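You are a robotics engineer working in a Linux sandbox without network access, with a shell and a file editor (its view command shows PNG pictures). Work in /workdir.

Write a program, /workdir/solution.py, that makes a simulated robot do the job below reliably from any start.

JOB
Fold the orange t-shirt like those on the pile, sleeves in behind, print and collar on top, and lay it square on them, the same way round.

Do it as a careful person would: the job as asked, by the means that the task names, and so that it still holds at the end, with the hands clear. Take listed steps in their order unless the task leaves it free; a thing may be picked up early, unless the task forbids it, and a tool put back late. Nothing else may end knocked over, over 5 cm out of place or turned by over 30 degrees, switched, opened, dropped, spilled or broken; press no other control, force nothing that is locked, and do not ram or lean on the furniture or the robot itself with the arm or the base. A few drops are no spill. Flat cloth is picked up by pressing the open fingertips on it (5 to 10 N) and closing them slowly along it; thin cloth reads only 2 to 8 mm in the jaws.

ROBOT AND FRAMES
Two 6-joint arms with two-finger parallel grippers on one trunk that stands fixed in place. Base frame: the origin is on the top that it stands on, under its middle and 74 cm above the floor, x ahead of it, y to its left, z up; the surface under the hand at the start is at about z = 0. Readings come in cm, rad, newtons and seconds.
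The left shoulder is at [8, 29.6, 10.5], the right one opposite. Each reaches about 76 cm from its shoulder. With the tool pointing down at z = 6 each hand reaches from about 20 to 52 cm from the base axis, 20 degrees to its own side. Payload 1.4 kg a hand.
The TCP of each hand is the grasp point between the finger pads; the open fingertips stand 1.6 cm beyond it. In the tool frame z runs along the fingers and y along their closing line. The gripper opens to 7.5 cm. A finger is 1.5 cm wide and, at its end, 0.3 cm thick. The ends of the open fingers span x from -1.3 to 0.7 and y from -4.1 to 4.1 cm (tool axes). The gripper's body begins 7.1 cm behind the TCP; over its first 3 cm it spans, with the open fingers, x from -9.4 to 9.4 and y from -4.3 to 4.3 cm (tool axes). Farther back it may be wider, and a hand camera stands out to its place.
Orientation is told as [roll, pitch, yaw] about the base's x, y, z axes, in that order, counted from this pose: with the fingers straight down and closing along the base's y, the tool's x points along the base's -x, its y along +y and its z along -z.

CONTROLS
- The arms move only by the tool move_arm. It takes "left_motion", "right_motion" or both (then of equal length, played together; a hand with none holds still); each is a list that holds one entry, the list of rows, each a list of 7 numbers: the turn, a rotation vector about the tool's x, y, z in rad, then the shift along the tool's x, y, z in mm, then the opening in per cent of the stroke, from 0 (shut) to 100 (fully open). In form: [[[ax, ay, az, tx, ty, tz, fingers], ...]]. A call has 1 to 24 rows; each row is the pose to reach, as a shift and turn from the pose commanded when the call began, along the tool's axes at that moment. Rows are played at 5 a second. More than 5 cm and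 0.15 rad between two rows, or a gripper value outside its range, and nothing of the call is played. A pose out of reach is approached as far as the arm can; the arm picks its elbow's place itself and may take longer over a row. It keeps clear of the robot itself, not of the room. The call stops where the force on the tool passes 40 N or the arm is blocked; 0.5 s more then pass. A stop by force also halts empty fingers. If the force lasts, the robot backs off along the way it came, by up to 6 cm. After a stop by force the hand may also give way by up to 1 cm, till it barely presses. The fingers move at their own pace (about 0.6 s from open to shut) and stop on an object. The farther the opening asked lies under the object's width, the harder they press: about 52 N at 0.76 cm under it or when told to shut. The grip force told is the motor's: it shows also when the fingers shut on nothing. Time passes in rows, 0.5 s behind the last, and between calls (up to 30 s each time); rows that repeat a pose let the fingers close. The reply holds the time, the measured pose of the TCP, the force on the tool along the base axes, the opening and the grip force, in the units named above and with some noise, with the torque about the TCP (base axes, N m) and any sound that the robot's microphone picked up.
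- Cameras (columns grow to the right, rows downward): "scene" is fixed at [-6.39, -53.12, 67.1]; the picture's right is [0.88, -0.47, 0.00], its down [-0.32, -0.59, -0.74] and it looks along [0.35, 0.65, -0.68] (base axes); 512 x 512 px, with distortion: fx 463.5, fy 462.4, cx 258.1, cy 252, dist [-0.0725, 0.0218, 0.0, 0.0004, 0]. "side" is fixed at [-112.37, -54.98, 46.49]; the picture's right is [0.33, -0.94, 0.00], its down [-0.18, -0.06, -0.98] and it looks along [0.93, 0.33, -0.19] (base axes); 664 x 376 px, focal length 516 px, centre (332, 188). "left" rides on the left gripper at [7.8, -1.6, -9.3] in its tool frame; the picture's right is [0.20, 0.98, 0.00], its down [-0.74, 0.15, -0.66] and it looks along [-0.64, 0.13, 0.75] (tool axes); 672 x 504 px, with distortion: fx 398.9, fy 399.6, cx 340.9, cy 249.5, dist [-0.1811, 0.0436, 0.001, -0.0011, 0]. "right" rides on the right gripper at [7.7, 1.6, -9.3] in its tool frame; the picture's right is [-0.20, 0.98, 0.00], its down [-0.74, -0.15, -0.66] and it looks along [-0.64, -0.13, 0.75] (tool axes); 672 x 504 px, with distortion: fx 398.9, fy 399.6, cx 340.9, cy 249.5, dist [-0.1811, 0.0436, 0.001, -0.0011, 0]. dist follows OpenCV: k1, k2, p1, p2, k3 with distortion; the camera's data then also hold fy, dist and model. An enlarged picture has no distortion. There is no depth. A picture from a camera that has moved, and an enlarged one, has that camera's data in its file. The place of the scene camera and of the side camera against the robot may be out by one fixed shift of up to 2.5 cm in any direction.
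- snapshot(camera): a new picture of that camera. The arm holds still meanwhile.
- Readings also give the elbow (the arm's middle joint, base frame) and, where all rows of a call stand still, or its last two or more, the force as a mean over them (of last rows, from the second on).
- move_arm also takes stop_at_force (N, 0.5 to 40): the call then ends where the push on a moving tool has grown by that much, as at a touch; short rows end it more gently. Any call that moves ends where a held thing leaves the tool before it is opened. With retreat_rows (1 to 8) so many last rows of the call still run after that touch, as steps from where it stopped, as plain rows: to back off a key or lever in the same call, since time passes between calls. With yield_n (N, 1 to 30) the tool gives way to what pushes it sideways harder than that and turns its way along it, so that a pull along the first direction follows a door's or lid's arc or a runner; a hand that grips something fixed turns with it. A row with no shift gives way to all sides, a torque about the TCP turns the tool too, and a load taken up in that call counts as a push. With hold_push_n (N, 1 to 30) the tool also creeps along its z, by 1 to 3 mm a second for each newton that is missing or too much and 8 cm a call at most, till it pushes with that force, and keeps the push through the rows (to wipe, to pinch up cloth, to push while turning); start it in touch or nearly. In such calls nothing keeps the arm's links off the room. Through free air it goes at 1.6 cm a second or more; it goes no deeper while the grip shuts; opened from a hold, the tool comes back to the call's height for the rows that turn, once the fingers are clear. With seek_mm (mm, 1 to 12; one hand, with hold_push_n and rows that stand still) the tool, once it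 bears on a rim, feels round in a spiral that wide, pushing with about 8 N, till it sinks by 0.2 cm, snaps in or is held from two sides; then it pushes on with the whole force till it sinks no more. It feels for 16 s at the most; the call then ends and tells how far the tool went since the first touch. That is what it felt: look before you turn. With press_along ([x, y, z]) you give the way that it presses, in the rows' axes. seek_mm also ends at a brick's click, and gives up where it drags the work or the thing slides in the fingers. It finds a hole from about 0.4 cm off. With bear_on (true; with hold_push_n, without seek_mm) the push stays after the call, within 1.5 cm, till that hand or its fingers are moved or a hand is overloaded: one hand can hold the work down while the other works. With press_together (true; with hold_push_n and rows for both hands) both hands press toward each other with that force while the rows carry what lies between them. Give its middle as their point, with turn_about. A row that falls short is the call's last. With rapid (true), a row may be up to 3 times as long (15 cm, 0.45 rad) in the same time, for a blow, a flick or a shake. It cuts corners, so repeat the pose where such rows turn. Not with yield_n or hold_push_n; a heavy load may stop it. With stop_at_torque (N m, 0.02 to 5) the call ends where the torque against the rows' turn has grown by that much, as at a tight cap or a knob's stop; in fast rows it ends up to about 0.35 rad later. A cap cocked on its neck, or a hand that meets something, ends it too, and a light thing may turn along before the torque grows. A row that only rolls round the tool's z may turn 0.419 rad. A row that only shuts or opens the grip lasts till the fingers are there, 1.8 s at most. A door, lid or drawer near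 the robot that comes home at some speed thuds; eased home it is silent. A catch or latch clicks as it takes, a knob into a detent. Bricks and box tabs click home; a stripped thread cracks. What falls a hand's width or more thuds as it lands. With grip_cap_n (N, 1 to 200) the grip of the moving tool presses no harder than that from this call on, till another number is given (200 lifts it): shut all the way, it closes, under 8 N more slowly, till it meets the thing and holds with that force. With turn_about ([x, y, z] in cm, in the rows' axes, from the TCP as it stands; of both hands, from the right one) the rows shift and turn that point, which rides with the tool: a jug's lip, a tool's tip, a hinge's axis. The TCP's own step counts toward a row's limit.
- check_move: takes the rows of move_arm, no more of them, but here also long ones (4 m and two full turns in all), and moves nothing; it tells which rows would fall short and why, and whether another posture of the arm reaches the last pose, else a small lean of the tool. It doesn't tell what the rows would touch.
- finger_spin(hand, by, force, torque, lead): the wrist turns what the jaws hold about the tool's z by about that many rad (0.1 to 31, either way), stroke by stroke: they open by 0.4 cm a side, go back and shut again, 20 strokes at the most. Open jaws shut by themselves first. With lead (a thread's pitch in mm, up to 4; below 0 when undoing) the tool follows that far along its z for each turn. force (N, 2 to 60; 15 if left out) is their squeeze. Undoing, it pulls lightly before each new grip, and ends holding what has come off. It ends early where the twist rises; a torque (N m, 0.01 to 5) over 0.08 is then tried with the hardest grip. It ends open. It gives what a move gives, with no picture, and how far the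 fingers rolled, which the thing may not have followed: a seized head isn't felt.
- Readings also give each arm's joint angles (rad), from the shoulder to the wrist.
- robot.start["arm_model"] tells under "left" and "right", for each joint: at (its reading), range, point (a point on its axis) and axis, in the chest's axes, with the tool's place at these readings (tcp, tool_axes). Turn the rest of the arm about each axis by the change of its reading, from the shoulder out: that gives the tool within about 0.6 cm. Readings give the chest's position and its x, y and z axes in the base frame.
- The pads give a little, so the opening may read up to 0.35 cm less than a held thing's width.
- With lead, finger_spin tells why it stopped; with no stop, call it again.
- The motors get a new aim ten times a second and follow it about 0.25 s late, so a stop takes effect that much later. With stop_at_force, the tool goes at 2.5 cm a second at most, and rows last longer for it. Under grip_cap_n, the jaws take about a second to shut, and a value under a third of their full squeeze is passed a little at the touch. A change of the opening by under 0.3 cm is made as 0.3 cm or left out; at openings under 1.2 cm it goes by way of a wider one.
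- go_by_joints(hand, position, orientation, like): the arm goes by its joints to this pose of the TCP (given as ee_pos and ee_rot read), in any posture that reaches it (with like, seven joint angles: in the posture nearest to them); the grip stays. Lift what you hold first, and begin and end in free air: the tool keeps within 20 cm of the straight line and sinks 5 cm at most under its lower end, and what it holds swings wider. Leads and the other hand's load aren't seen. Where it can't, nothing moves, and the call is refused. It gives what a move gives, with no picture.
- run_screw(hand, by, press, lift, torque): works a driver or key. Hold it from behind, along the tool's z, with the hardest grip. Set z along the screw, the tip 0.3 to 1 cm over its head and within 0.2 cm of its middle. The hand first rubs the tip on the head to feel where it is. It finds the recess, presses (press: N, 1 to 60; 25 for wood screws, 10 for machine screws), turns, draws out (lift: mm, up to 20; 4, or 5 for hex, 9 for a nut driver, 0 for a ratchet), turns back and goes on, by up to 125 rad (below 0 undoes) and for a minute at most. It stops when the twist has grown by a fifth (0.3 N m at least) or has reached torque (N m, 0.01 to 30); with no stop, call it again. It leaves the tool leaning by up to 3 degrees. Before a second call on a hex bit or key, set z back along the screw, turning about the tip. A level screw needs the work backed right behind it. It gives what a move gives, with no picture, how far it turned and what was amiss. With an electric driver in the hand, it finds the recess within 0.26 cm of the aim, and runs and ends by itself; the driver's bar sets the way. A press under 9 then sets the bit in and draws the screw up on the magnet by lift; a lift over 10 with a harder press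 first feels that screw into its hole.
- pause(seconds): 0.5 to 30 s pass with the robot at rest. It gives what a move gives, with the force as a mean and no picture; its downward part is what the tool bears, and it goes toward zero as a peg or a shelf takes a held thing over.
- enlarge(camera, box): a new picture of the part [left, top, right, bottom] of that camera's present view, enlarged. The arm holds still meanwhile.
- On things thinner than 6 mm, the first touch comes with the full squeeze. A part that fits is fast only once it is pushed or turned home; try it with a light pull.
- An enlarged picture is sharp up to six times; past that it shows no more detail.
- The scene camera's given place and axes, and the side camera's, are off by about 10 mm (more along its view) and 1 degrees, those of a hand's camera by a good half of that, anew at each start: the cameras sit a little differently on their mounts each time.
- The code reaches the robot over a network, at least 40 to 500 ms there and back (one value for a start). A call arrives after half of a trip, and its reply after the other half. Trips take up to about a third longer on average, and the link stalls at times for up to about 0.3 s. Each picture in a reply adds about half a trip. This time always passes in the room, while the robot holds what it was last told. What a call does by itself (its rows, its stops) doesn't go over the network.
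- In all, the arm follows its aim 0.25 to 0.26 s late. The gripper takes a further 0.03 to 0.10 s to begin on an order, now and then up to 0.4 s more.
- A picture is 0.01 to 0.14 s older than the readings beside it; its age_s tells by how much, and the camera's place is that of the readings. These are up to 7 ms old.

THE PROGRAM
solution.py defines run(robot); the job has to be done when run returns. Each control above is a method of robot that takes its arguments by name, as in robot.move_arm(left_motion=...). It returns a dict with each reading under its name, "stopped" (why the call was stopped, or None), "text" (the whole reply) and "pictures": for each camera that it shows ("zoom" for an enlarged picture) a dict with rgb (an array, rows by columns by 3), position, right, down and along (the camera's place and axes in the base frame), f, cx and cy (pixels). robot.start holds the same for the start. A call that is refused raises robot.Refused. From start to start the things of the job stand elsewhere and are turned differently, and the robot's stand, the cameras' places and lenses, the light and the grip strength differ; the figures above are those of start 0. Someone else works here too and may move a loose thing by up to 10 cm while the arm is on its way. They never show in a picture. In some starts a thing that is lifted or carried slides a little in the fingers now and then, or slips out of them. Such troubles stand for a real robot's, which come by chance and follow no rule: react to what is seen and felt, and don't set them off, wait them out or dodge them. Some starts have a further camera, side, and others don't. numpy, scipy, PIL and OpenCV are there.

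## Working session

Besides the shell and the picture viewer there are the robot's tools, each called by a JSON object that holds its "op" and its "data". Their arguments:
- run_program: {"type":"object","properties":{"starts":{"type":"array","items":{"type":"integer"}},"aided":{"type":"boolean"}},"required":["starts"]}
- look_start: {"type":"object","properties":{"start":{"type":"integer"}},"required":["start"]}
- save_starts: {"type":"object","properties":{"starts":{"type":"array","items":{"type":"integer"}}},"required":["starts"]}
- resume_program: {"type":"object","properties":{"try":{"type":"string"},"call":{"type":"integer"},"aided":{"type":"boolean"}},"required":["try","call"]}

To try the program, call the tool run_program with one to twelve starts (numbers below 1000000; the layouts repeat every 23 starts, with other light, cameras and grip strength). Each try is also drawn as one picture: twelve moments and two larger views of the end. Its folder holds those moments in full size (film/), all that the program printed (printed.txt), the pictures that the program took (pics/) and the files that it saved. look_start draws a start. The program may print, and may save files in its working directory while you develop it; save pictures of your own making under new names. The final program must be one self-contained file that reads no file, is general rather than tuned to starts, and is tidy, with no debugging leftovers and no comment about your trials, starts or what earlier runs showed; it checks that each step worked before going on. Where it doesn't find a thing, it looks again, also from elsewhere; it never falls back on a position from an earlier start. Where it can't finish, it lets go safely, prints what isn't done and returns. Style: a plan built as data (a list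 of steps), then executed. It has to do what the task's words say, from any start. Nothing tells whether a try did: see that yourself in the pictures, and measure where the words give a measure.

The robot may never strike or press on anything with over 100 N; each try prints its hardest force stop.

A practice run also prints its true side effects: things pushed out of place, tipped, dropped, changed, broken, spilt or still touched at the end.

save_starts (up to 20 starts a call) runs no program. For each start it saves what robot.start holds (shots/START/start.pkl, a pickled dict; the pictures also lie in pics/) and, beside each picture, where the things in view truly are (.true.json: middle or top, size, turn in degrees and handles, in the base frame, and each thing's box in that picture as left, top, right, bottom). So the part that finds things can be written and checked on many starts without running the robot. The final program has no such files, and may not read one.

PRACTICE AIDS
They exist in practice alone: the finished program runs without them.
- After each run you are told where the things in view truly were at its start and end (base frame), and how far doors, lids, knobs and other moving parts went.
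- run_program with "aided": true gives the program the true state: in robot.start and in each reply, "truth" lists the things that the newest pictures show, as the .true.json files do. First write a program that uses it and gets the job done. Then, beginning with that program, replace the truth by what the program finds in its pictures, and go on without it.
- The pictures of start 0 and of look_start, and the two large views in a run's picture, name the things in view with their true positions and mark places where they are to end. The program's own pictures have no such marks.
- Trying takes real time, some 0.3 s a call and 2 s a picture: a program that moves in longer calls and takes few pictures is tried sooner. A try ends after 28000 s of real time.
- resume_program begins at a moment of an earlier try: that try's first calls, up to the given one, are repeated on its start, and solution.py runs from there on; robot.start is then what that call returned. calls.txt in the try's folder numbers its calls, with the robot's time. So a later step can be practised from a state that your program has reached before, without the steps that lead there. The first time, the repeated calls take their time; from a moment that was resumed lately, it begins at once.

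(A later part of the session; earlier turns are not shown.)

```bash
cd /workdir && cat src/p5_eyes.py
```

```text
def cloth_map(views, grid, height, pile=None):
    """How surely each cell is cloth (0 to 1), leaving out a pile, and which cells any of the views shows."""
    cloth, seen = np.zeros((2,) + grid.points.shape[:2])
    for view in views:
        weight = view.steepness(grid) * (view.from_above(shrunk(view.clear, 2), grid, height) > 0.99)
        share = view.from_above(view.cloth, grid, height)
        if pile:
            passing = grid.points + (view.place[:2] - grid.points) * (pile.top - height) / (view.place[2] - height)
            beside = pile.distance(grid.points) > 1.2
            weight, share = weight * ~(beside & (share > 0.5) & (pile.distance(passing) < 1.2)), share * beside
        cloth += weight * share
        seen += weight
    return cloth / np.maximum(seen, 1e-9), seen > 0.03


def fit_rectangle(points, about):
    """The middle, the bearing (near a given one), and the width and length of a rectangle full of points."""
    angles = about + np.radians(np.arange(-45, 45, 0.5))
    axes = heading(np.stack([angles - np.pi / 2, angles], 1))
    low, high = np.percentile(axes @ points[::1 + len(points) // 4000].T, [2, 98], axis=-1)
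    best = (high - low).prod(1).argmin()
    return (low + high)[best] / 2 @ axes[best], angles[best], (high - low)[best] / 0.96


FOLDED_THICKNESS = 2.0


class Pile:
    """The folded shirts: their middle, the bearing of their collars, their size and height."""

    def __init__(self, centre, collar, size, top):
        self.centre, self.collar, self.size, self.top = centre, collar, size, top
        self.axes = heading(np.array([collar - np.pi / 2, collar]))

    def distance(self, points):
        beyond = np.abs((points - self.centre) @ self.axes.T) - self.size / 2
        return np.linalg.norm(np.maximum(beyond, 0), axis=-1) + np.minimum(beyond.max(-1), 0)


def find_pile(views, grid, top=4.0, other=None):
    """The rectangle of cloth that bears the round print, which lies toward its folded end."""
    cloth, seen = cloth_map(views, grid, top - 1.0, other)
    solid = ndimage.binary_fill_holes(shrunk(grown(cloth > 0.5, 1.5 / grid.cell), 1.5 / grid.cell))
    for core in blobs(shrunk(solid, 6 / grid.cell), 20 / grid.cell ** 2):
        mask = solid & grown(core, 8 / grid.cell)
        centre, angle, size = fit_rectangle(grid.points[mask], 0.0)
        if mask.sum() * grid.cell ** 2 < 0.88 * size.prod() or seen[grown(mask, 1 / grid.cell) & ~mask].mean() < 0.85:
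            continue
        emblem = find_emblem(views, centre, 7.0, top)
        if emblem is not None:
            turns = angle + np.arange(4) * np.pi / 2
            quarter = (heading(turns) @ (emblem[:2] - centre)).argmin()
            return Pile(centre, wrap(turns[quarter]), size[::-1] if quarter % 2 else size,
                        FOLDED_THICKNESS * max(round(emblem[2] / FOLDED_THICKNESS), 2))
    return None


def has_moved(pile, views):
    """Whether the views show bare table where the pile's border was."""
    grid = Grid(pile.centre, 17, 0.5)
    cloth, seen = cloth_map(views, grid, pile.top - 1.0)
    return (seen & (cloth < 0.5) & (np.abs(pile.distance(grid.points) + 2.0) < 0.5)).sum() * grid.cell ** 2 > 9.0


def locate(views, scores, least, grid, height):
    """The point in space, near some height, where the views score best; None if they all score too little."""
    def peak(score):
        return grid.points[blobs(score > 0.95 * score.max(), 1)[0]].mean(0)

    if np.max(scores) <= least:
        return None
    near = np.linalg.norm(grid.points - peak(max(scores, key=np.max)), axis=-1) < 3.0
    rows, sides = [0.45 * UP], [0.45 * height]
    for view, score in zip(views, near * scores):
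        if score.max() > least:
            spot = peak(score)
            slope = (view.place[:2] - spot) / (view.place[2] - height)
            weight = min(2 * score.max() / least - 1.9, 1) / (1 + 2 * slope @ slope)
            rows += list(weight * np.c_[np.eye(2), -slope])
            sides += list(weight * (spot - slope * height))
    return np.linalg.lstsq(rows, sides, rcond=None)[0]


def offsets(radius, cell):
    return Grid((0, 0), (int(radius / cell) + 0.5) * cell, cell).points + cell / 2


def mean_under(kernel, values, seen):
    """The mean of the values that are seen under a kernel around each cell; it fades where little is seen."""
    kernel = kernel / kernel.sum()
    return cv2.filter2D(values * seen, -1, kernel) / np.maximum(cv2.filter2D(seen, -1, kernel), 0.65)


def find_emblem(views, near, radius, height):
    """The middle of the round white print."""
    grid, scores = Grid(near, radius + 6, 0.25), []
    distance = np.linalg.norm(offsets(5.5, grid.cell), axis=-1)
    for view in views:
        cloth = [view.from_above(mask, grid, height) for mask in (view.cloth, view.clear)]
        scores.append(mean_under(np.abs(distance - 4.9) < 0.6, *cloth) + mean_under(distance < 3.6, 1 - cloth[0], cloth[1]) - 1)
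    return locate(views, (np.linalg.norm(grid.points - near, axis=-1) < radius) * scores, 0.55, grid, height)


def find_collar(views, emblem, way):
    """The middle of the arc that the collar's seam forms, in about some direction from the emblem."""
    grid, height, scores = Grid(emblem[:2] + 12 * way, 12, 0.125), emblem[2] - 1.0, []
    around, out = offsets(8.0, grid.cell), grid.points - emblem[:2]
    distance = np.linalg.norm(around, axis=-1)
    seam, chest = ((np.abs(distance - radius) < width) & (around @ way < -0.3 * distance)
                   for radius, width in ((5.7, 0.15), (7.1, 0.4)))
    for view in views:
        lines = cv2.dilate(np.clip(view.shading(grid, height, 0.7) / 0.1 - 0.3, 0, 1), disc(3))
        seen = view.from_above(view.clear, grid, height)
        scores.append(mean_under(seam, lines, seen) - 0.7 * mean_under(chest, lines, seen))
    allowed = (np.abs(np.linalg.norm(out, axis=-1) - 13.6) < 1.8) & (np.abs(cross(out, way)) < 6)
    return locate(views, allowed * scores, 0.4, grid, height)


def find_marks(views, shape, height):
    """The emblem and the collar of a packet that lies about on some axes, if both show."""
    emblem = find_emblem(views, shape.on_table([0, 7.0]), 7.0, height)
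    collar = None if emblem is None else find_collar(views, emblem, shape.axes[1])
    return None if collar is None else np.array([emblem, collar])


def crease_area(views, shape, size, collar):
    """How many square cm of deep creases there are on a packet, away from its rim and its collar."""
    grid = Grid(shape.on_table([0, size[1] / 2]), 16, 0.125)
    inner = ((np.abs(shape.on_shirt(grid.points) - [0, size[1] / 2 + 0.5]) < size / 2 - [2.0, 3.0]).all(-1)
             & (np.linalg.norm(grid.points - collar[:2], axis=-1) > 6.5))
    return max((inner & (view.shading(grid, collar[2], 1.25) > 0.3)).sum() for view in views) * grid.cell ** 2


class Outline:
    """The loose shirt as seen from above."""

    def __init__(self, views, grid, pile, height=0.4):
        self.views, self.grid, self.height = views, grid, height
        cloth, seen = cloth_map(views, grid, height, pile)
        nearest = ndimage.distance_transform_edt(~seen, return_indices=True)
        cloth = (cloth[tuple(nearest[1])] > 0.5) & (nearest[0] * grid.cell < 6)
        parts = blobs(ndimage.binary_fill_holes(grown(shrunk(cloth, 1), 1)), 150 / grid.cell ** 2)
        if not parts:
            raise Failure("the shirt is not to be seen")
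        self.mask = parts[0]
        self.print = self.mask & seen & ~cloth
        self.print_area = self.print.sum() * grid.cell ** 2
        self.area, self.centre = self.mask.sum() * grid.cell ** 2, grid.points[self.mask].mean(0)
        self.depth = grid.cell * (ndimage.distance_transform_edt(self.mask)
                                  - ndimage.distance_transform_edt(~self.mask))
        self.outward = -unit(np.stack(np.gradient(ndimage.gaussian_filter(self.depth, 0.6 / grid.cell)), -1) + 1e-9)
        rim = max(cv2.findContours(self.mask.astype(np.uint8), cv2.RETR_EXTERNAL, cv2.CHAIN_APPROX_NONE)[0], key=len)
        self.rim = grid.points[rim[:, 0, 1], rim[:, 0, 0]]
        shown = shrunk(seen, 2)[rim[:, 0, 1], rim[:, 0, 0]]
        self.unseen, self.free_rim = self.rim[~shown], self.rim[shown & (not pile or pile.distance(self.rim) > 2.5)]

    def nearest(self, point):
        return self.rim[np.linalg.norm(self.rim - point, axis=1).argmin()]

    def tip(self, near, way):
        """The point of the rim near a place that stands out farthest in a direction."""
        return self.rim[((self.rim - near) @ unit(way) - 0.06 * ((self.rim - near) ** 2).sum(1)).argmax()]

    def inward(self, point, radius=5.0):
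        """The way from a point of the rim into the cloth."""
        points = self.grid.points[self.mask]
        distance = np.linalg.norm(points - point, axis=1)
        return unit(points[distance < distance.min() + radius].mean(0) - point)

    def rim_at(self, heights):
        """The rim as it would be if it lay at other heights."""
        place = np.mean([view.place for view in self.views], 0)
        shares = (np.array(heights) - self.height) / (place[2] - self.height)
        return self.free_rim + np.multiply.outer(shares, place[:2] - self.free_rim)

    def corners(self):
        """The places where the rim stands out, as (angle by which it turns there, point), the sharpest first."""
        tips, corners = self.rim[(self.rim @ heading(np.radians(np.arange(0, 360, 3))).T).argmax(0)], []
        while len(tips):
            near = np.linalg.norm(tips[:, None] - tips, axis=-1) < 4.0
            group = near[near.sum(1).argmax()]
            corners.append((np.radians(3) * group.sum(), self.nearest(tips[group].mean(0))))
            tips = tips[~group]
        return corners

    def spaced_rim(self, count):
        """The sharpest corners, and points spread evenly over the rim between them."""
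        points = [point for _, point in self.corners()[:4]]
        while len(points) < count:
            points.append(self.rim[np.linalg.norm(self.rim[:, None] - points, axis=-1).min(1).argmax()])
        return np.array(points)

    def rectangle(self, like):
        """The placement and the size of the rectangle that the cloth fills, turned about like another."""
        centre, angle, size = fit_rectangle(self.grid.points[self.mask], like.collar)
        return Placement(centre - size[1] / 2 * heading(angle), angle, like.sense), size


def ring(centre, radius):
    around = heading(np.arange(12) * np.pi / 6)
    return centre + radius * np.concatenate([around, 0.5 * around[::2]])


STATION_LIMITS = np.array([[-2.45, -0.7, 0.6, 0.0, -1.2, -1.95], [2.45, 1.0, 2.4, 1.44, 1.2, 1.95]])


class Eyes:
    """Points the hands' cameras and takes pictures."""

    def __init__(self, robot, arms):
        self.robot, self.arms = robot, arms
        self.mount, self.stations = {}, {}
        self.mount_error = dict.fromkeys(HANDS, np.zeros(6))
        for hand in HANDS:
            view = View(robot.start["pictures"][hand], hand, None)
            position, axes = arms.read_pose(hand)
            self.mount[hand] = axes.T @ (view.place - position), axes.T @ view.frame
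            joints = arms.random.uniform(*STATION_LIMITS, (90000, 6))
            place, frame = self.camera_at(hand, joints)
            good = (SIDE[hand] * joints[:, 0] > -1.45) & (frame[:, 2, 2] < -0.6) & (pose_of(hand, joints)[0][:, 2] > 15)
            self.stations[hand] = joints[good], place[good], frame[good]

    def camera_at(self, hand, joints):
        position, axes = pose_of(hand, joints)
        error = self.mount_error[hand]
        return (position + axes @ (self.mount[hand][0] + error[:3]),
                axes @ Rotation.from_rotvec(error[3:]).as_matrix() @ self.mount[hand][1])

    def take(self, cameras):
        """Views from cameras, once the arms have come to rest."""
        self.arms.reading = self.robot.pause(seconds=0.6)
        return [self.view_from(camera) for camera in cameras]

    def view_from(self, camera):
        joints = {hand: self.arms.measured_joints(hand) for hand in HANDS}
        view = View(self.robot.snapshot(camera=camera)["pictures"][camera], camera, joints)
        if camera in HANDS:
            axes = view.frame @ self.mount[camera][1].T
            joints[camera] = (joints_for(camera, view.place - axes @ self.mount[camera][0], axes)[0]
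                              + self.arms.misread[camera])
            view.place, view.frame = self.camera_at(camera, joints[camera])
        own = {hand: len(HAND_BALLS) if hand == camera else 0 for hand in HANDS}
        view.sort_pixels(np.concatenate([balls_of(hand, joints[hand])[own[hand]:] for hand in HANDS] + [TRUNK_BALLS[:, :3]]),
                         np.concatenate([RADII[own[hand]:] + 1.0 for hand in HANDS] + [TRUNK_BALLS[:, 3]]))
        return view

    def correct(self, errors, views):
        """Allow for the errors that were found, from now on and in views taken before."""
        for hand, error in errors.items():
            self.arms.misread[hand] = self.arms.misread[hand] + error[:6]
            self.arms.joints[hand] = self.arms.joints[hand] + error[:6]
            self.mount_error[hand] = self.mount_error[hand] + error[6:]
            for view in views:
                view.joints[hand] = view.joints[hand] + error[:6]
                if view.camera == hand:
                    view.place, view.frame = self.camera_at(hand, view.joints[hand])

    def viewpoints(self, hand, points, distance, weights=None, other=None, refine=()):
        """Joint angles from which a camera sees points steeply and past the robot, the best first.

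        With them come their costs and the points that are hidden from each."""
        points = np.pad(points, ((0, 0), (0, 3 - points.shape[1])))

        def aiming(joints, place, frame):
            toward = np.average(points, 0, weights) - place
            ray = unit(toward)
            return (4.0 * (1 + ray[:, 2]) + 2.0 * (np.linalg.norm(toward, axis=1) / distance - 1) ** 2
                    + 0.05 * np.linalg.norm((joints - self.arms.joints[hand]) * TRAVEL_WEIGHTS, axis=1)
                    + 9.0 * (((ray * frame[:, :, 2]).sum(1) < 0.85) | (SIDE[hand] * joints[:, 0] < -1.45)))

        def rate(joints):
            place, frame = self.camera_at(hand, joints)
            cost, balls = aiming(joints, place, frame), balls_of(hand, joints)
            seen = (points - place[:, None]) @ frame
            seen = seen[..., :2] / np.maximum(seen[..., 2:], 1e-3)
            hidden = (inside(gripper_outline(hand), seen) | (np.abs(seen) > [0.88, 0.62]).any(-1)
                      | shaded(place, points, balls[:, -8:], RADII[-8:])
                      | shaded(place, points, TRUNK_BALLS[:, :3], TRUNK_BALLS[:, 3] - 1.5))
            if other is not None:
                others = balls_of(OTHER[hand], other)
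                hidden |= shaded(place, points, others, RADII)
                cost += (np.maximum(5.0 - gap(balls, RADII, others, RADII), 0)
                         + 3.0 * shaded(self.camera_at(OTHER[hand], other)[0], points, balls, RADII).mean(1))
            return joints, cost + 3.0 * np.average(hidden, 1, weights) + self.arms.room.crowding(balls, 10.0, 2.5), hidden

        rated = rate(self.stations[hand][0][np.argsort(aiming(*self.stations[hand]))[:1200]])
        for spread in refine:
            more = self.arms.random.normal(np.repeat(rated[0][np.argsort(rated[1])[:80]], 12, 0), spread)
            rated = [np.concatenate(pair) for pair in zip(rated, rate(np.clip(more, *STATION_LIMITS)))]
        return [values[np.argsort(rated[1])] for values in rated]

    def visit(self, hand, joints, points):
        """Take a picture from joint angles, with the other arm out of the way."""
        parked = self.arms.parking(OTHER[hand], np.concatenate([balls_of(hand, joints), at_height(points, 15.0)]),
                                   np.concatenate([RADII, np.full(len(points), -4.0)]))
        self.arms.travel({hand: joints, OTHER[hand]: parked}, dict.fromkeys(HANDS, STROKE))
        return self.take([hand])[0]

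    def look_around(self, hand, points, count, distance, variety=2.0, refine=()):
        """Pictures of the same points from postures that differ from each other."""
        joints, cost, hidden = self.viewpoints(hand, points, distance, refine=refine)
        picks = [0]
        while len(picks) < count + 4:
            apart = np.linalg.norm((joints[:, None] - joints[picks]) * [1, 1.5, 1.5, 1, 1.5, 0.8], axis=-1).min(1)
            hidden_again = (hidden * hidden[picks].mean(0)).mean(1)
            picks.append((cost + 8.0 * hidden_again - np.minimum(apart, variety) + 9 * (apart == 0)).argmin())
        views, chosen, spare = [], list(joints[picks[:count]]), list(joints[picks[count:]])
        while chosen:
            chosen.sort(key=lambda posture: -np.linalg.norm(posture - self.arms.joints[hand]))
            try:
                views.append(self.visit(hand, chosen.pop(), points))
            except Failure:
                if not spare:
                    raise
                chosen.append(spare.pop(0))
        return views

    def close_ups(self, folded):
        """Pictures from right above folded cloth, given as a pile."""
        spots = offsets(0.62, 0.15).reshape(-1, 2)
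        points = at_height(folded.centre + spots * folded.size @ folded.axes, folded.top)
        return self.look_around(nearest_hand(folded.centre), points, 3, 46.0, 0.7, (0.25, 0.15, 0.1))

    def overlook(self, points):
        """Pictures from both hands that show points between them."""
        def plan(hand, chance):
            joints, cost, hidden = self.viewpoints(hand, points, 50.0)
            apart = np.linalg.norm(balls_of(hand, joints)[..., :2] - ARM_BASE[OTHER[hand]], axis=-1).min(1)
            first = (cost - 0.03 * apart + chance * self.arms.random.random(len(cost))).argmin()
            second, more, _ = self.viewpoints(OTHER[hand], points, 50.0, 0.15 + hidden[first], joints[first])
            return cost[first] + more[0], {hand: joints[first], OTHER[hand]: second[0]}

        for chance in (0.0, 3.0, 10.0):
            with contextlib.suppress(Failure):
                self.arms.travel(min((plan(hand, chance) for hand in HANDS), key=lambda plan: plan[0])[1],
                                 dict.fromkeys(HANDS, STROKE))
                return self.take(HANDS)
        raise Failure("the cameras cannot be brought over the table")

    def outline(self, expected, height=0.4):
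        """Look at the shirt, expected around some points, till all its rim has been seen."""
        views = []
        for _ in range(3):
            views += self.overlook(expected[::1 + len(expected) // 40])
            shirt = Outline(views, Grid((28, 0), 58, 0.25), self.arms.room.pile, height)
            if len(shirt.unseen) < 12:
                break
            expected = shirt.unseen[::len(shirt.unseen) // 10]
            expected = np.concatenate([expected + step for step in 3.0 * heading(np.arange(3) * 2.1)])
        return shirt


def shaded(place, points, balls, radii):
    """Which points lie behind balls, seen from a place; either may come as many at once."""
    rays, toward = unit(points - place[..., None, :]), balls - place[..., None, :]
    reach = np.sqrt(np.maximum((toward ** 2).sum(-1) - (radii + 1.5) ** 2, 1.0))
    return (rays @ np.swapaxes(toward, -1, -2) > reach[..., None, :]).any(-1)


def nearest_hand(point):
    return min(HANDS, key=lambda hand: np.linalg.norm(point - ARM_BASE[hand]))


def survey(arms, eyes):
    """Find the wall, the table's edges, the errors of the readings, the pile and the shirt."""
    room, grid = arms.room, Grid((15, -5), 75, 0.5)

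    def measure_room(margin):
        walls, room.edges = find_table(views)
        room.walls = [(normal, offset - margin) for normal, offset in walls]

    def cloth_patches():
        cloth = cloth_map(views, grid, 3.0)[0] > 0.5
        return [grid.points[part] for part in blobs(cloth & (room.clearance(grid.points) > 0), 40 / grid.cell ** 2)]

    views = eyes.take(("scene",) + HANDS)
    for roll in (-0.6, 0.6):
        arms.play({hand: [np.array([arms.joints[hand][0], -0.35, 1.6, 1.4, 0.0, roll])] for hand in HANDS})
        views += eyes.take(HANDS)
    measure_room(4.0)
    views += eyes.overlook(ring(np.array([20.0, 0.0]), 26.0))
    measure_room(4.0)
    patches = cloth_patches()
    if not patches:
        raise Failure("there is no shirt on the table")
    middle = min((patch.mean(0) for patch in patches), key=lambda point: np.linalg.norm(point - [15, 0]))
    for distance in (38.0, 44.0, 33.0):
        sample = [view for hand in HANDS for view in eyes.look_around(hand, ring(middle, 12.0), 7, distance)]
        errors, misfit = find_errors(sample)
        if misfit < 4.0:
            break
    else:
        raise Failure("the cameras' pictures do not agree")
    views = views[1:] + sample
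    eyes.correct(errors, views)
    spots = [middle + [20, 0]] + [base + 30 * way for base in ARM_BASE.values() for way in heading(np.arange(8) * np.pi / 4)]
    while not room.pile:
        measure_room(0.0)
        cloth, seen = cloth_map(views, grid, 3.0)
        wanted = (room.clearance(grid.points) > 3) * (~seen + 3.0 * (cloth > 0.5) * (np.linalg.norm(grid.points - middle, axis=-1) > 18))
        spots.sort(key=lambda spot: wanted[np.linalg.norm(grid.points - spot, axis=-1) < 18].sum())
        if not spots:
            raise Failure("there is no pile of folded shirts")
        spot = spots.pop()
        near = np.linalg.norm(grid.points - spot, axis=-1) < 25
        spot = np.average(grid.points[near], 0, wanted[near] + 1e-6)
        views += eyes.look_around(nearest_hand(spot), ring(spot, 18.0), 2, 46.0)
        room.pile = find_pile(views, grid)
    measure_room(0.0)
    return middle
```

```bash
cd /workdir && cat src/p6_shape.py src/p7_grip.py
```

```text
# ---------------------------------------------------------------- the shirt's shape
# Points of the shirt are given as (out from its middle line, up from its hem).

HEM_CORNER, ARMPIT, CUFF_END, SLEEVE_END, NECK = np.array(
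    [[16.5, 0.0], [16.5, 28.3], [20.6, 27.2], [26.6, 36.0], [5.5, 47.0]])
HALF_PATTERN = np.array([[0.0, 0.0], HEM_CORNER, ARMPIT, CUFF_END, SLEEVE_END, [15.5, 42.6], NECK, [0.0, 46.2]])
LENGTH = NECK[1]
PACKET_HOLD = LENGTH / 2 - 4.9
MOST_CREASES = 3.5
BULK = np.array([0.5, 0.9])


def mirrored(points):
    return np.array(points, float) * [-1, 1]


def box(width, low, high):
    """Points all over a rectangle that lies along the middle line."""
    return np.array([[out, up] for out in np.linspace(-width / 2, width / 2, 2 + int(width / 9))
                     for up in np.linspace(low, high, 2 + int((high - low) / 4))])


def along_edges(corners):
    """Points a cm apart along an open polygon, and its outward normals there."""
    points, normals = [], []
    for start, end in zip(corners, corners[1:]):
        count = round(np.linalg.norm(end - start))
        points += [start + (end - start) * (step + 0.5) / count for step in range(count)]
        normals += [unit(end - start)[::-1] * [1, -1]] * count
    return np.array(points), np.array(normals)


PATTERN, PATTERN_NORMALS = (np.concatenate([half, half[::-1] * [-1, 1]]) for half in along_edges(HALF_PATTERN))


class Placement:
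    """Where the shirt's own axes lie on the table; `sense` tells on which side "out" is."""

    def __init__(self, origin, collar, sense):
        self.origin, self.collar, self.sense = np.asarray(origin, float), collar, sense
        self.axes = np.stack([heading(collar - sense * np.pi / 2), heading(collar)], -2)

    def on_table(self, points):
        points = np.asarray(points, float)
        return (self.origin[..., None, :] if points.ndim > 1 else self.origin) + points @ self.axes

    def on_shirt(self, points):
        return (points[..., :2] - self.origin) @ self.axes.T


def agreement(shirt, placement, chosen, tolerance):
    """How well the chosen points of the pattern lie on the shirt's rim: up to 1, and under 0 off the cloth."""
    grid = shirt.grid
    cells = np.clip(np.rint((placement.on_table(PATTERN[chosen]) - grid.corner) / grid.cell), 0, len(shirt.depth) - 1)
    cells = tuple(np.moveaxis(cells.astype(int), -1, 0))
    facing = (shirt.outward[cells] * (PATTERN_NORMALS[chosen] @ placement.axes)).sum(-1)
    depth = shirt.depth[cells]
    return np.exp(-0.5 * (depth / tolerance) ** 2) * np.maximum(facing, 0) ** 3 - np.clip(-0.4 - depth / 5, 0, 1)


def fit_pattern(shirt, weights, tolerance=1.3):
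    """The placements in which the weighted part of the pattern fits the rim, as (score, placement)."""
    chosen = weights > 0
    pivot, random = np.average(PATTERN, 0, weights), np.random.default_rng(0)

    def placed(poses):
        turned = Placement(np.zeros(2), poses[..., 2], poses[..., 3]).on_table(pivot)
        return Placement(poses[..., :2] - turned, poses[..., 2], poses[..., 3])

    def score(poses, tolerance):
        return agreement(shirt, placed(poses), chosen, tolerance) @ weights[chosen] / weights.sum()

    rim = shirt.rim[::int(1.3 / shirt.grid.cell)]
    poses = np.concatenate([np.c_[rim + Placement((0, 0), collar, sense).on_table(pivot - anchor),
                                  np.tile([collar, sense], (len(rim), 1))]
                            for anchor in (HEM_CORNER, ARMPIT) for sense in (1, -1)
                            for collar in np.radians(np.arange(-180, 180, 6))])
    poses, fits = poses[np.argsort(-score(poses, 2.0))[:400]], []
    while len(poses) and len(fits) < 6:
        best = poses[0]
        poses = poses[(np.linalg.norm(poses[:, :2] - best[:2], axis=1) + 20 * np.abs(wrap(poses[:, 2] - best[2])) > 8)
                      | (poses[:, 3] != best[3])]
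        for spread in np.geomspace(1.2, 0.08, 9):
            tries = best + spread * random.normal(size=(100, 4)) * [1, 1, 0.06, 0] * (np.arange(100) > 0)[:, None]
            best = tries[score(tries, tolerance).argmax()]
        fits.append((score(best, tolerance), placed(best)))
    return sorted(fits, key=lambda fit: -fit[0])


CORNERS = np.array([[-0.5, 0.0], [0.5, 0.0], [0.5, 1.0], [-0.5, 1.0]])
FREE_WEIGHTS = 1.0 * (PATTERN[:, 0] > -7.5)
HEMLESS_WEIGHTS = FREE_WEIGHTS * (PATTERN[:, 1] > 1.0)
SLEEVELESS_WEIGHTS = FREE_WEIGHTS * (PATTERN[:, 0] < 16.6) * np.where(PATTERN[:, 1] > 30.0, 1.5, 1.0)


def side_ends(shirt, side):
    """The hem corner and the sleeve's end of the side at positive "out"."""
    return [shirt.tip(side.on_table(corner), way @ side.axes)
            for corner, way in ((HEM_CORNER, [1.0, -1.0]), (SLEEVE_END, [1.0, 0.2]))]


def open_sides(shirt):
    """The placements whose side at positive "out" lies open from the hem to the neck, as (score, placement)."""
    fits = [(score - 0.02 * max(np.linalg.norm(side.on_shirt(side_ends(shirt, side)[0]) - HEM_CORNER) - 3.0, 0), side)
            for weights in (HEMLESS_WEIGHTS, SLEEVELESS_WEIGHTS) for score, side in fit_pattern(shirt, weights)[:3]]
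    sides = []
    for score, side in sorted(fits, key=lambda fit: -fit[0]):
        if score > 0.58 and all(side.sense != other.sense and abs(wrap(side.collar - other.collar)) < 0.6 for _, other in sides):
            sides.append((score, side))
    return sides


class Form:
    """A stage of the folding as it was measured: its axes, its size, the points to take it by and its marks."""

    def __init__(self, shape, size, handles, marks=None):
        self.shape, self.size, self.handles, self.marks = shape, size, handles, marks


def as_pile(shape, size, top):
    return Pile(shape.on_table([0, size[1] / 2]), shape.collar, size, top)


def as_half_open(shirt, width, least_score):
    """The shirt if it lies flat on its face with one side folded in; its size is the fold's "out" at both ends."""
    score, side = fit_pattern(shirt, 0.25 * FREE_WEIGHTS + SLEEVELESS_WEIGHTS)[0]
    ends = side_ends(shirt, side)
    shape = Placement(side.origin, side.collar, -side.sense)
    out, up = shape.on_shirt(shirt.free_rim).T
    on_fold = (out > 3) & (up > 4) & (up < 39)
    if score < least_score or on_fold.sum() < 20 or shirt.print_area > 2.5:
        return None
    if (np.linalg.norm(side.on_shirt(np.array(ends)) - [HEM_CORNER, SLEEVE_END], axis=1) > [2.5, 7.0]).any():
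        return None
    line = np.polyfit(up[on_fold], out[on_fold], 1)
    folds = np.polyval(line, [HEM_CORNER[1], SLEEVE_END[1]])
    bulge = np.abs(out - np.polyval(line, up))[on_fold].max()
    if bulge > 1.5 or (np.abs(folds - width / 2 - 0.5) > [2.5, 2.0]).any() or np.ptp(folds) > 2.9:
        return None
    return Form(shape, folds, ends)


def as_rectangle(shirt, like, size, tolerance):
    """The placement and the size of the shirt if it is a rectangle of about some size."""
    shape, seen = shirt.rectangle(like)
    beyond = (np.abs(shape.on_shirt(shirt.free_rim) - [0, seen[1] / 2]) - seen / 2).max(initial=0)
    if (np.abs(seen - size) > tolerance).any() or shirt.area < 0.88 * seen.prod() or beyond > min(tolerance):
        return None, None
    return shape, seen


def as_strip(shirt, like, width):
    """The shirt if both its sides are folded in, to be taken by its shoulders."""
    shape, size = as_rectangle(shirt, like, [width, LENGTH - 0.7], [2.2, 2.5])
    if not shape or shirt.print_area > 6.0:
        return None
    return Form(shape, size, [shirt.tip(shape.on_table([sign * size[0] / 2, size[1] - 2.0]), [0.75 * sign, 0.65] @ shape.axes)
                              for sign in (-1, 1)])


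def sticking_out(shirt, shape, size):
    """How far anything stands out at a rectangle's sides, counted from where most of each side lies."""
    out, up = shape.on_shirt(shirt.rim).T
    midway = np.abs(up - size[1] / 2) < size[1] / 2 - 3.0
    return max((sign * shape.on_shirt(shirt.free_rim)[:, 0]).max(initial=0) - np.median(sign * out[midway & (sign * out > 0)])
               for sign in (-1, 1))


def is_smooth(views, shape, size, marks):
    """Whether a packet has no deep creases, and its print and collar lie in the middle, the collar at its end."""
    (emblem_out, _), (collar_out, collar_up) = shape.on_shirt(marks)
    return (abs(emblem_out) < 2.8 and abs(collar_out) < 2.1 and size[1] - collar_up < 2.8
            and crease_area(views, shape, size, marks[1]) < MOST_CREASES)


def as_packet(shirt, like, size):
    """The shirt if it is smooth and folded up with its print and collar on top, to be taken at both sides."""
    shape, size = as_rectangle(shirt, like, size - [0.0, 0.15], [1.9, 1.85])
    marks = find_marks(shirt.views, shape, shirt.height + 1.2) if shape else None
    if marks is None or sticking_out(shirt, shape, size) > 1.5 or not is_smooth(shirt.views, shape, size, marks):
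        return None
    handles = [shirt.nearest(shape.on_table([sign * (size[0] / 2 + 1.0), PACKET_HOLD])) for sign in (1, -1)]
    return Form(shape, size, handles, shape.on_shirt(marks))


def as_stacked(stack, like, packet, pile):
    """The packet, known by its size and its marks, if it lies in shape on the pile. Its handles are its corners."""
    marks = find_marks(stack.views, like, stack.height + 1.2)
    if marks is None:
        return None
    off_pile = pile.distance(stack.rim_at([1.0, pile.top - 1.0])[:, ::4]).min(0)
    rim = stack.rim_at([pile.top - 0.5, pile.top + 1.5])[:, ::4]

    def guessed(guess):
        """The axes and the size for a place, a turn, and how far the sides, the fold and the open end have grown out."""
        shape = Placement(guess[:2] - guess[4] * heading(guess[2]), guess[2], -1)
        return shape, packet.size + [2 * guess[3], guess[4] + guess[5]]

    def misfits(guess):
        top = as_pile(*guessed(guess), pile.top)
        return np.r_[0.25 * np.minimum(top.distance(rim).min(0), off_pile),
                     (Placement(guess[:2], guess[2], -1).on_table(packet.marks) - marks[:, :2]).ravel(),
                     guess[3:] * [1.5, 1.0, 1.0]]

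    start = [*(marks[0, :2] - packet.marks[0] @ like.axes), like.collar, 0.0, 0.0, 0.0]
    fit = optimize.least_squares(misfits, start, loss="soft_l1", f_scale=0.4)
    shape, size = guessed(fit.x)
    as_stacked.info = (4 * fit.fun[:-7].max(), fit.fun[-7:-3], size, crease_area(stack.views, shape, size, marks[1]))
    if fit.fun[:-7].max() > 0.25 * 2.1 or np.abs(fit.fun[-7:-3]).max() > 2.0:
        return None
    return Form(shape, size, shape.on_table(CORNERS * size), shape.on_shirt(marks))


# ---------------------------------------------------------------- handling cloth

PINCH_FORCE, EMPTY_WIDTH, TAUT_LAG = 4.0, 0.11, 3.0


def stop(place, height, turn=0.0, lean=(0.0, 0.0), give=0.3, speed=15.0):
    """A point on the fingertips' path.

    The tool has turned about the vertical by `turn` and its fingers lean by the level vector `lean`.
    The hands may stray by about `give` cm together, and they get there at `speed` cm/s."""
    return np.array([*place[:2], height, turn, *lean, give, speed])


def upright(axes):
    """The tool's axes with the fingers swung straight down."""
    swing = unit(np.cross(axes[:, 2], -UP) + 1e-9) * np.arccos(np.clip(-axes[2, 2], -1, 1))
    return Rotation.from_rotvec(swing).as_matrix() @ axes


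class Route:
    """Joint angles that take one or both hands along paths of stops, clear of the room and each other.

    The `grain` is a level direction in what they hold, which should not tip more than the stops say."""

    def __init__(self, room, paths, starts, axes, grain=np.zeros(3)):
        self.room, self.hands, self.axes = room, list(paths), axes
        stops = np.stack([[stop(tip[:2], tip[2])] + list(paths[hand])
                          for hand in paths for tip in tip_of(hand, starts[hand])[:1]], 1)
        steps = np.diff(stops, axis=0)
        counts = np.maximum(np.linalg.norm(steps[..., :3], axis=-1) / 6, np.abs(steps[..., 3]) / 0.3).max(1).astype(int) + 1
        stages = np.array([start + step * (index + 1) / count
                           for start, step, count in zip(stops, steps, counts) for index in range(count)])
        self.aims, self.speeds = stages[..., :3], np.repeat(stops[1:, 0, 7], counts)
        self.give = np.minimum(stages[:, 0, 6:7], [99.0, 99.0, 1.5])
        leans = Rotation.from_rotvec(np.cross(at_height(stages[..., 4:6], 0.0), UP).reshape(-1, 3)).as_matrix()
        self.wishes = leans.reshape(len(stages), -1, 3, 3) @ spin(2, stages[..., 3]) @ [axes[hand] for hand in paths]
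        self.grains = [(grain @ pose_of(hand, starts[hand])[1], grain @ axes[hand]) for hand in paths]
        first = np.array([starts[hand] for hand in paths])
        yaws = np.unwrap(bearing(np.concatenate([stops[:1], stages])[..., :2] - [ARM_BASE[hand] for hand in paths]), axis=0)
        joints = np.tile(first, (len(stages), 1, 1))
        joints[..., 0] += yaws[1:] - yaws[0]
        joints[..., 5] = np.clip(joints[..., 5] + yaws[1:] - yaws[0] - stages[..., 3], -1.9, 1.9)
        for index, side in enumerate(SIDE[hand] for hand in paths):
            behind = (self.aims[:, index, :2] * [1, side] < 0).all(1) & (stops[0, index, 0] > 0)
            joints[behind & behind[-1], index] = ROUND_MAST_JOINTS * [side, 1, 1, 1, side, side]
        for _ in range(3):
            joints = self.improve(first, joints)
            position, _, leeway = self.measure(joints)
            halfway = self.measure(joints - np.diff(joints, axis=0, prepend=first[None]) / 2)[2].min(1)
            self.possible = leeway.min() > -0.8 and halfway.min() > -1.3 and np.abs(position).max() < 3.5
            self.collides = min(leeway.min(), halfway.min()) < -2.5
            if halfway.min() > min(leeway.min() - 0.5, -1.3):
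                break
            leap = joints[max(halfway.argmin() - 4, 0):halfway.argmin() + 3]
            leap[:] = np.linspace(leap[0], leap[-1], len(leap))
        self.ways = {hand: joints[:, index] for index, hand in enumerate(paths)}
        ends = np.array([pose_of(hand, way[-1])[1] for hand, way in self.ways.items()])
        twists = Rotation.from_matrix(np.swapaxes(self.wishes[-1], 1, 2) @ ends).as_rotvec()[:, 2]
        self.cost = (self.misfits(joints) ** 2).sum(-1).mean() / 10 + 0.45 * (twists ** 2).sum() / self.give[-1, 0]

    def measure(self, joints):
        """For each stage: the misses in position and in turn, both weighted, and the leeways in cm."""
        tips, balls, turn, leeway = [], [], [], []
        for index, hand in enumerate(self.hands):
            own, wishes, (held, level) = joints[..., index, :], self.wishes[:, index], self.grains[index]
            tip, axes = tip_of(hand, own)
            tips.append(tip)
            balls.append(balls_of(hand, own, 1.0))
            dip = (axes @ held - wishes @ level)[..., 2:] * (self.give[:, :1] < 1.5)
            turn += [3.0 * (axes - wishes)[..., 1], 2.0 * (axes - wishes)[..., 2], 4.0 * dip]
            leeway += [self.room.leeway(balls[-1]),
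                       50 * (np.minimum(own - JOINT_LOW[hand], JOINT_HIGH[hand] - own) - 0.07)]
        misses = [tip - self.aims[:, index] for index, tip in enumerate(tips)]
        position = [miss / self.give for miss in misses]
        if len(tips) == 2:
            span = np.linalg.norm(self.aims[:, 0] - self.aims[:, 1], axis=-1)
            position += [(misses[0] - misses[1]) / self.give,
                         (np.linalg.norm(tips[0] - tips[1], axis=-1) - span)[..., None] / 0.2]
            leeway += [gaps(own, RADII, other, RADII) - 2.0 for own, other in (balls, balls[::-1])]
        return [np.concatenate(part, -1) for part in (position, turn, leeway)]

    def misfits(self, joints):
        position, turn, leeway = self.measure(joints)
        return np.concatenate([position, turn, 2.0 * soft_excess(0.7 - leeway, 0.6)], -1)

    def improve(self, first, joints):
        """Damped Gauss-Newton steps on the misfits and on the joints' motion from stage to stage."""
        count, size = len(joints), first.size
        probes = 1e-4 * np.eye(size + 1, size, -1).reshape(-1, 1, *first.shape)
        weights = np.tile(4.0 * TRAVEL_WEIGHTS, len(first))
        motion = np.kron(np.eye(count) - np.eye(count, k=-1), np.diag(weights))
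        for damping in np.geomspace(10, 300, 28):
            misfits = self.misfits(joints + probes)
            slopes = np.swapaxes(misfits[1:] - misfits[0], 0, 1) / 1e-4
            moved = (np.diff(joints, axis=0, prepend=first[None]).reshape(count, size) * weights).ravel()
            matrix = linalg.block_diag(*(slopes @ np.swapaxes(slopes, 1, 2) + damping * np.eye(size)))
            step = np.linalg.solve(matrix + motion.T @ motion, (slopes @ misfits[0][..., None]).ravel() + moved @ motion)
            step = step.reshape(joints.shape)
            joints = joints - step / np.maximum(np.abs(step).max(-1, keepdims=True) * np.sqrt(damping), 1)
        return joints


class Grip:
    """A pinch at the cloth's edge that takes in `bite` cm of it, the path to take it along, and the way to leave it."""

    def __init__(self, edge, inward, path=(), away=(0.0, 0.0), bite=2.8, slack=0.3, opening=4.0, height=0.0, tilt=0.0,
                 advance=0.35, thickness=EMPTY_WIDTH):
        self.inward, self.path, self.away = unit(inward), path, np.array(away)
        self.slack, self.opening, self.height, self.tilt, self.thickness = slack, opening, height, tilt, thickness
        self.advance = advance * opening
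        self.point, self.widest, self.grain = edge + (bite - opening / 2) * self.inward, None, np.zeros(3)

    def postures(self, hand, room, half_turn):
        """Ways to set both fingertips down, as joint angles high, low, down and shut, with their costs."""
        turns, leans = (values.ravel() for values in np.meshgrid(np.linspace(-1, 1, 5), np.radians(np.arange(-48, 49, 4))))
        yaws = bearing(self.inward) + turns * self.slack + (half_turn - 0.5) * np.pi
        axes = (spin(2, yaws) @ spin(0, (1 - 2 * half_turn) * self.tilt) @ spin(1, leans) @ TOOL_DOWN)[:, None]
        tips = at_height(self.point + np.outer([0, 0, self.advance], self.inward), self.height + np.array([4.0, 0, 0]))
        joints, slack = joints_for(hand, tips - FINGER_BEYOND * axes[..., 2], axes)
        fingers = self.point + np.outer([-0.5, 0.5], self.opening * self.inward)
        good = (slack.min(1) > 0.07) & (self.height > 1.0 or room.clearance(fingers).min() > 1.5)
        joints = np.clip([[2.2, -1.2, 0], *np.eye(3)] @ joints[good], JOINT_LOW[hand] + 0.07, JOINT_HIGH[hand] - 0.07)
        balls = balls_of(hand, joints[:, ::2], self.opening)
        pressed = balls_of(hand, pressing(hand, joints[:, 2:], PINCH_FORCE), self.opening)[..., :len(HAND_BALLS), :]
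        crowding = np.maximum.reduce([room.crowding(balls), 3.2 - own_gaps(balls)[..., CAMERA_BALL],
                                      1.9 - gap(pressed, HAND_BALLS[:, 3], STAND_BALLS[:, :3], STAND_BALLS[:, 3])])
        crowding = crowding.max(-1, initial=0)
        path = np.array([stop(self.point, 0.0)] + self.path)
        yaws = np.unwrap(bearing(path[:, :2] - ARM_BASE[hand]))
        rolls = joints[:, 2, 5:] + yaws - yaws[0] - path[:, 3]
        cost = (2.0 * leans[good] ** 2 + 0.4 * turns[good] ** 2 + 1.5 * crowding
                + (0.05 * rolls ** 2 + 2.0 * np.maximum(np.abs(rolls) - 1.6, 0) ** 2).max(1, initial=0))
        best = [index for index in np.argsort(cost) if crowding[index] < 0.8][:50]
        return joints[best], cost[best]


def pinch_choices(room, grips):
    """For grips given by hand, the best postures for each way round of the tools, as (cost, postures by hand)."""
    for pair in itertools.product(*([grip.postures(hand, room, half) for half in (0, 1)] for hand, grip in grips.items())):
        ways, costs = zip(*pair)
        cost = costs[0]
        if len(grips) == 2:
            first, second = (balls_of(hand, way[:, ::3], grips[hand].opening) for hand, way in zip(grips, ways))
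            crowding = arms_crowding(first[:, None], second[None], 4.0).max(-1, initial=0)
            cost = np.where(crowding < 4.0, costs[0][:, None] + costs[1] + 0.15 * crowding, np.inf)
        if np.isfinite(cost).any():
            picks = np.unravel_index(cost.argmin(), cost.shape)
            yield cost.min(), {hand: way[pick] for hand, way, pick in zip(grips, ways, picks)}


class Move:
    """The best way to take one of several sets of grips, each given by hand, along their paths."""

    def __init__(self, room, options, tries=5):
        choices = sorted(((cost, postures, grips) for grips in options for cost, postures in pinch_choices(room, grips)),
                         key=lambda choice: choice[0])
        self.cost = np.inf
        for cost, postures, grips in choices[:tries]:
            if cost > (self.cost + choices[0][0]) / 2 - 0.15:
                break
            route = Route(room, {hand: grip.path for hand, grip in grips.items()},
                          {hand: way[3] + (way[1] - way[2]) / 2 for hand, way in postures.items()},
                          {hand: upright(pose_of(hand, way[3])[1]) for hand, way in postures.items()},
                          next(iter(grips.values())).grain)
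            if route.possible and cost + route.cost < self.cost:
                self.cost, self.grips, self.postures, self.route = cost + route.cost, grips, postures, route
        if not np.isfinite(self.cost):
            raise Failure("the arms do not reach or have no room for the move")


def possible(room, options):
    """The move for some sets of grips, if there is one."""
    try:
        return Move(room, options)
    except Failure:
        return None


def effort(room, options):
    move = possible(room, options)
    return move.cost if move else np.inf


def pinch(arms, move):
    """Press the open fingertips on the cloth, close them slowly along it and lift them a little."""
    grips, ways = move.grips, move.postures
    arms.travel({hand: ways[hand][0] if hand in grips else
                 arms.parking(hand, balls_of(other, np.concatenate([ways[other], move.route.ways[other]])), RADII + 4.0)
                 for hand, other in OTHER.items()}, {hand: grip.opening for hand, grip in grips.items()})
    arms.play({hand: [way[1]] for hand, way in ways.items()})
    arms.trim(grips)
    arms.play({hand: [way[2], pressing(hand, way[2], PINCH_FORCE)] for hand, way in ways.items()}, 8.0)
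    for rows in (7, 3, 3):
        with contextlib.suppress(Slip):
            arms.play({hand: [pressing(hand, way[3], PINCH_FORCE + 2)] for hand, way in ways.items()},
                      openings=dict.fromkeys(grips, 0.0), rows=rows)
            break
    arms.play({hand: [way[3], way[3] + (way[1] - way[2]) / 2] for hand, way in ways.items()})
    if any(arms.width(hand) < grip.thickness for hand, grip in grips.items()):
        raise Failure("a pinch took too little cloth")


def go_along(arms, paths, axes, careful=False):
    """Take hands along paths from where they are, with their turns counted from some axes."""
    route = Route(arms.room, paths, arms.joints, axes)
    if careful and route.collides:
        raise Failure("the hands have no room to go on")
    arms.play(route.ways, route.speeds)


def go_taut(arms, move, widest):
    """Go to the paths' second stops, part the hands till the cloth holds them back, and go on at that span."""
    paths = np.array([grip.path for grip in move.grips.values()])
    middle, axes = paths[..., :3].mean(0), move.route.axes

    def apart(pose):
        return np.linalg.norm(pose("left")[0] - pose("right")[0])

    def go(stops, spans):
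        paths[:, stops, :3] = middle[stops] + np.reshape(spans, (-1, 1)) / 2 * unit(paths[:, stops, :3] - middle[stops])
        go_along(arms, dict(zip(move.grips, paths[:, stops])), axes, careful=True)

    span = min(apart(arms.pose) + 5.0, widest)
    go([0, 1], [span - 4.0, span])
    axes = {hand: spin(2, paths[0, 1, 3]) @ axes[hand] for hand in axes}
    paths[..., 3] = 0.0
    while span < widest and span - apart(arms.measured) < TAUT_LAG:
        span = min(apart(arms.measured) + TAUT_LAG + 2.0, widest)
        go([1], span)
    go(slice(2, None), apart(arms.measured) + np.r_[np.full(paths.shape[1] - 4, 1.0), 0.3, -0.3])


def release(arms, ways):
    """Open the fingers a little and draw them out of the cloth: backward, along a level way for each hand, and then up."""
    with contextlib.suppress(Failure):
        arms.play({}, openings={hand: np.clip(4.5 * arms.width(hand), 2.5, 4.2) for hand in ways})
    paths = {}
    for hand, way in ways.items():
        tip, axes = arms.pose(hand)
        out = tip + 4.0 * unit(at_height(3.0 * way, 0.0) - axes[:, 2])
        paths[hand] = [stop(place, place[2], give=give, speed=12) for place, give in ((out, 0.5), (out + 5 * UP, 2.0))]
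    with contextlib.suppress(Failure):
        go_along(arms, paths, {hand: arms.pose(hand)[1] for hand in ways})


def perform(arms, move):
    """Make a move, and tell where the hands let go."""
    pinch(arms, move)
    widest = next(iter(move.grips.values())).widest
    if widest:
        go_taut(arms, move, widest)
    else:
        arms.play(move.route.ways, move.route.speeds)
    places = np.array([arms.measured(hand)[0][:2] for hand in move.grips])
    release(arms, {hand: grip.away for hand, grip in move.grips.items()})
    return places


def let_go(arms, place):
    """Lower whatever is held up onto a free place of the table, and take the hands off it."""
    tips = {hand: arms.pose(hand)[0] for hand in HANDS if arms.opening[hand] < STROKE - 0.5}
    if any(tip[2] > 10 and EMPTY_WIDTH < arms.width(hand) < 2.0 for hand, tip in tips.items()):
        middle, paths = np.mean(list(tips.values()), 0), {}
        for hand, tip in tips.items():
            goal = at_height(place, 0.0) + 13.0 * unit(tip - middle + 1e-6 * UP)
            paths[hand] = [stop(goal, tip[2], give=4), stop(goal, 8.0, give=4)]
        go_along(arms, paths, {hand: upright(arms.pose(hand)[1]) for hand in tips})
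    if tips:
        release(arms, dict.fromkeys(tips, np.zeros(2)))
```

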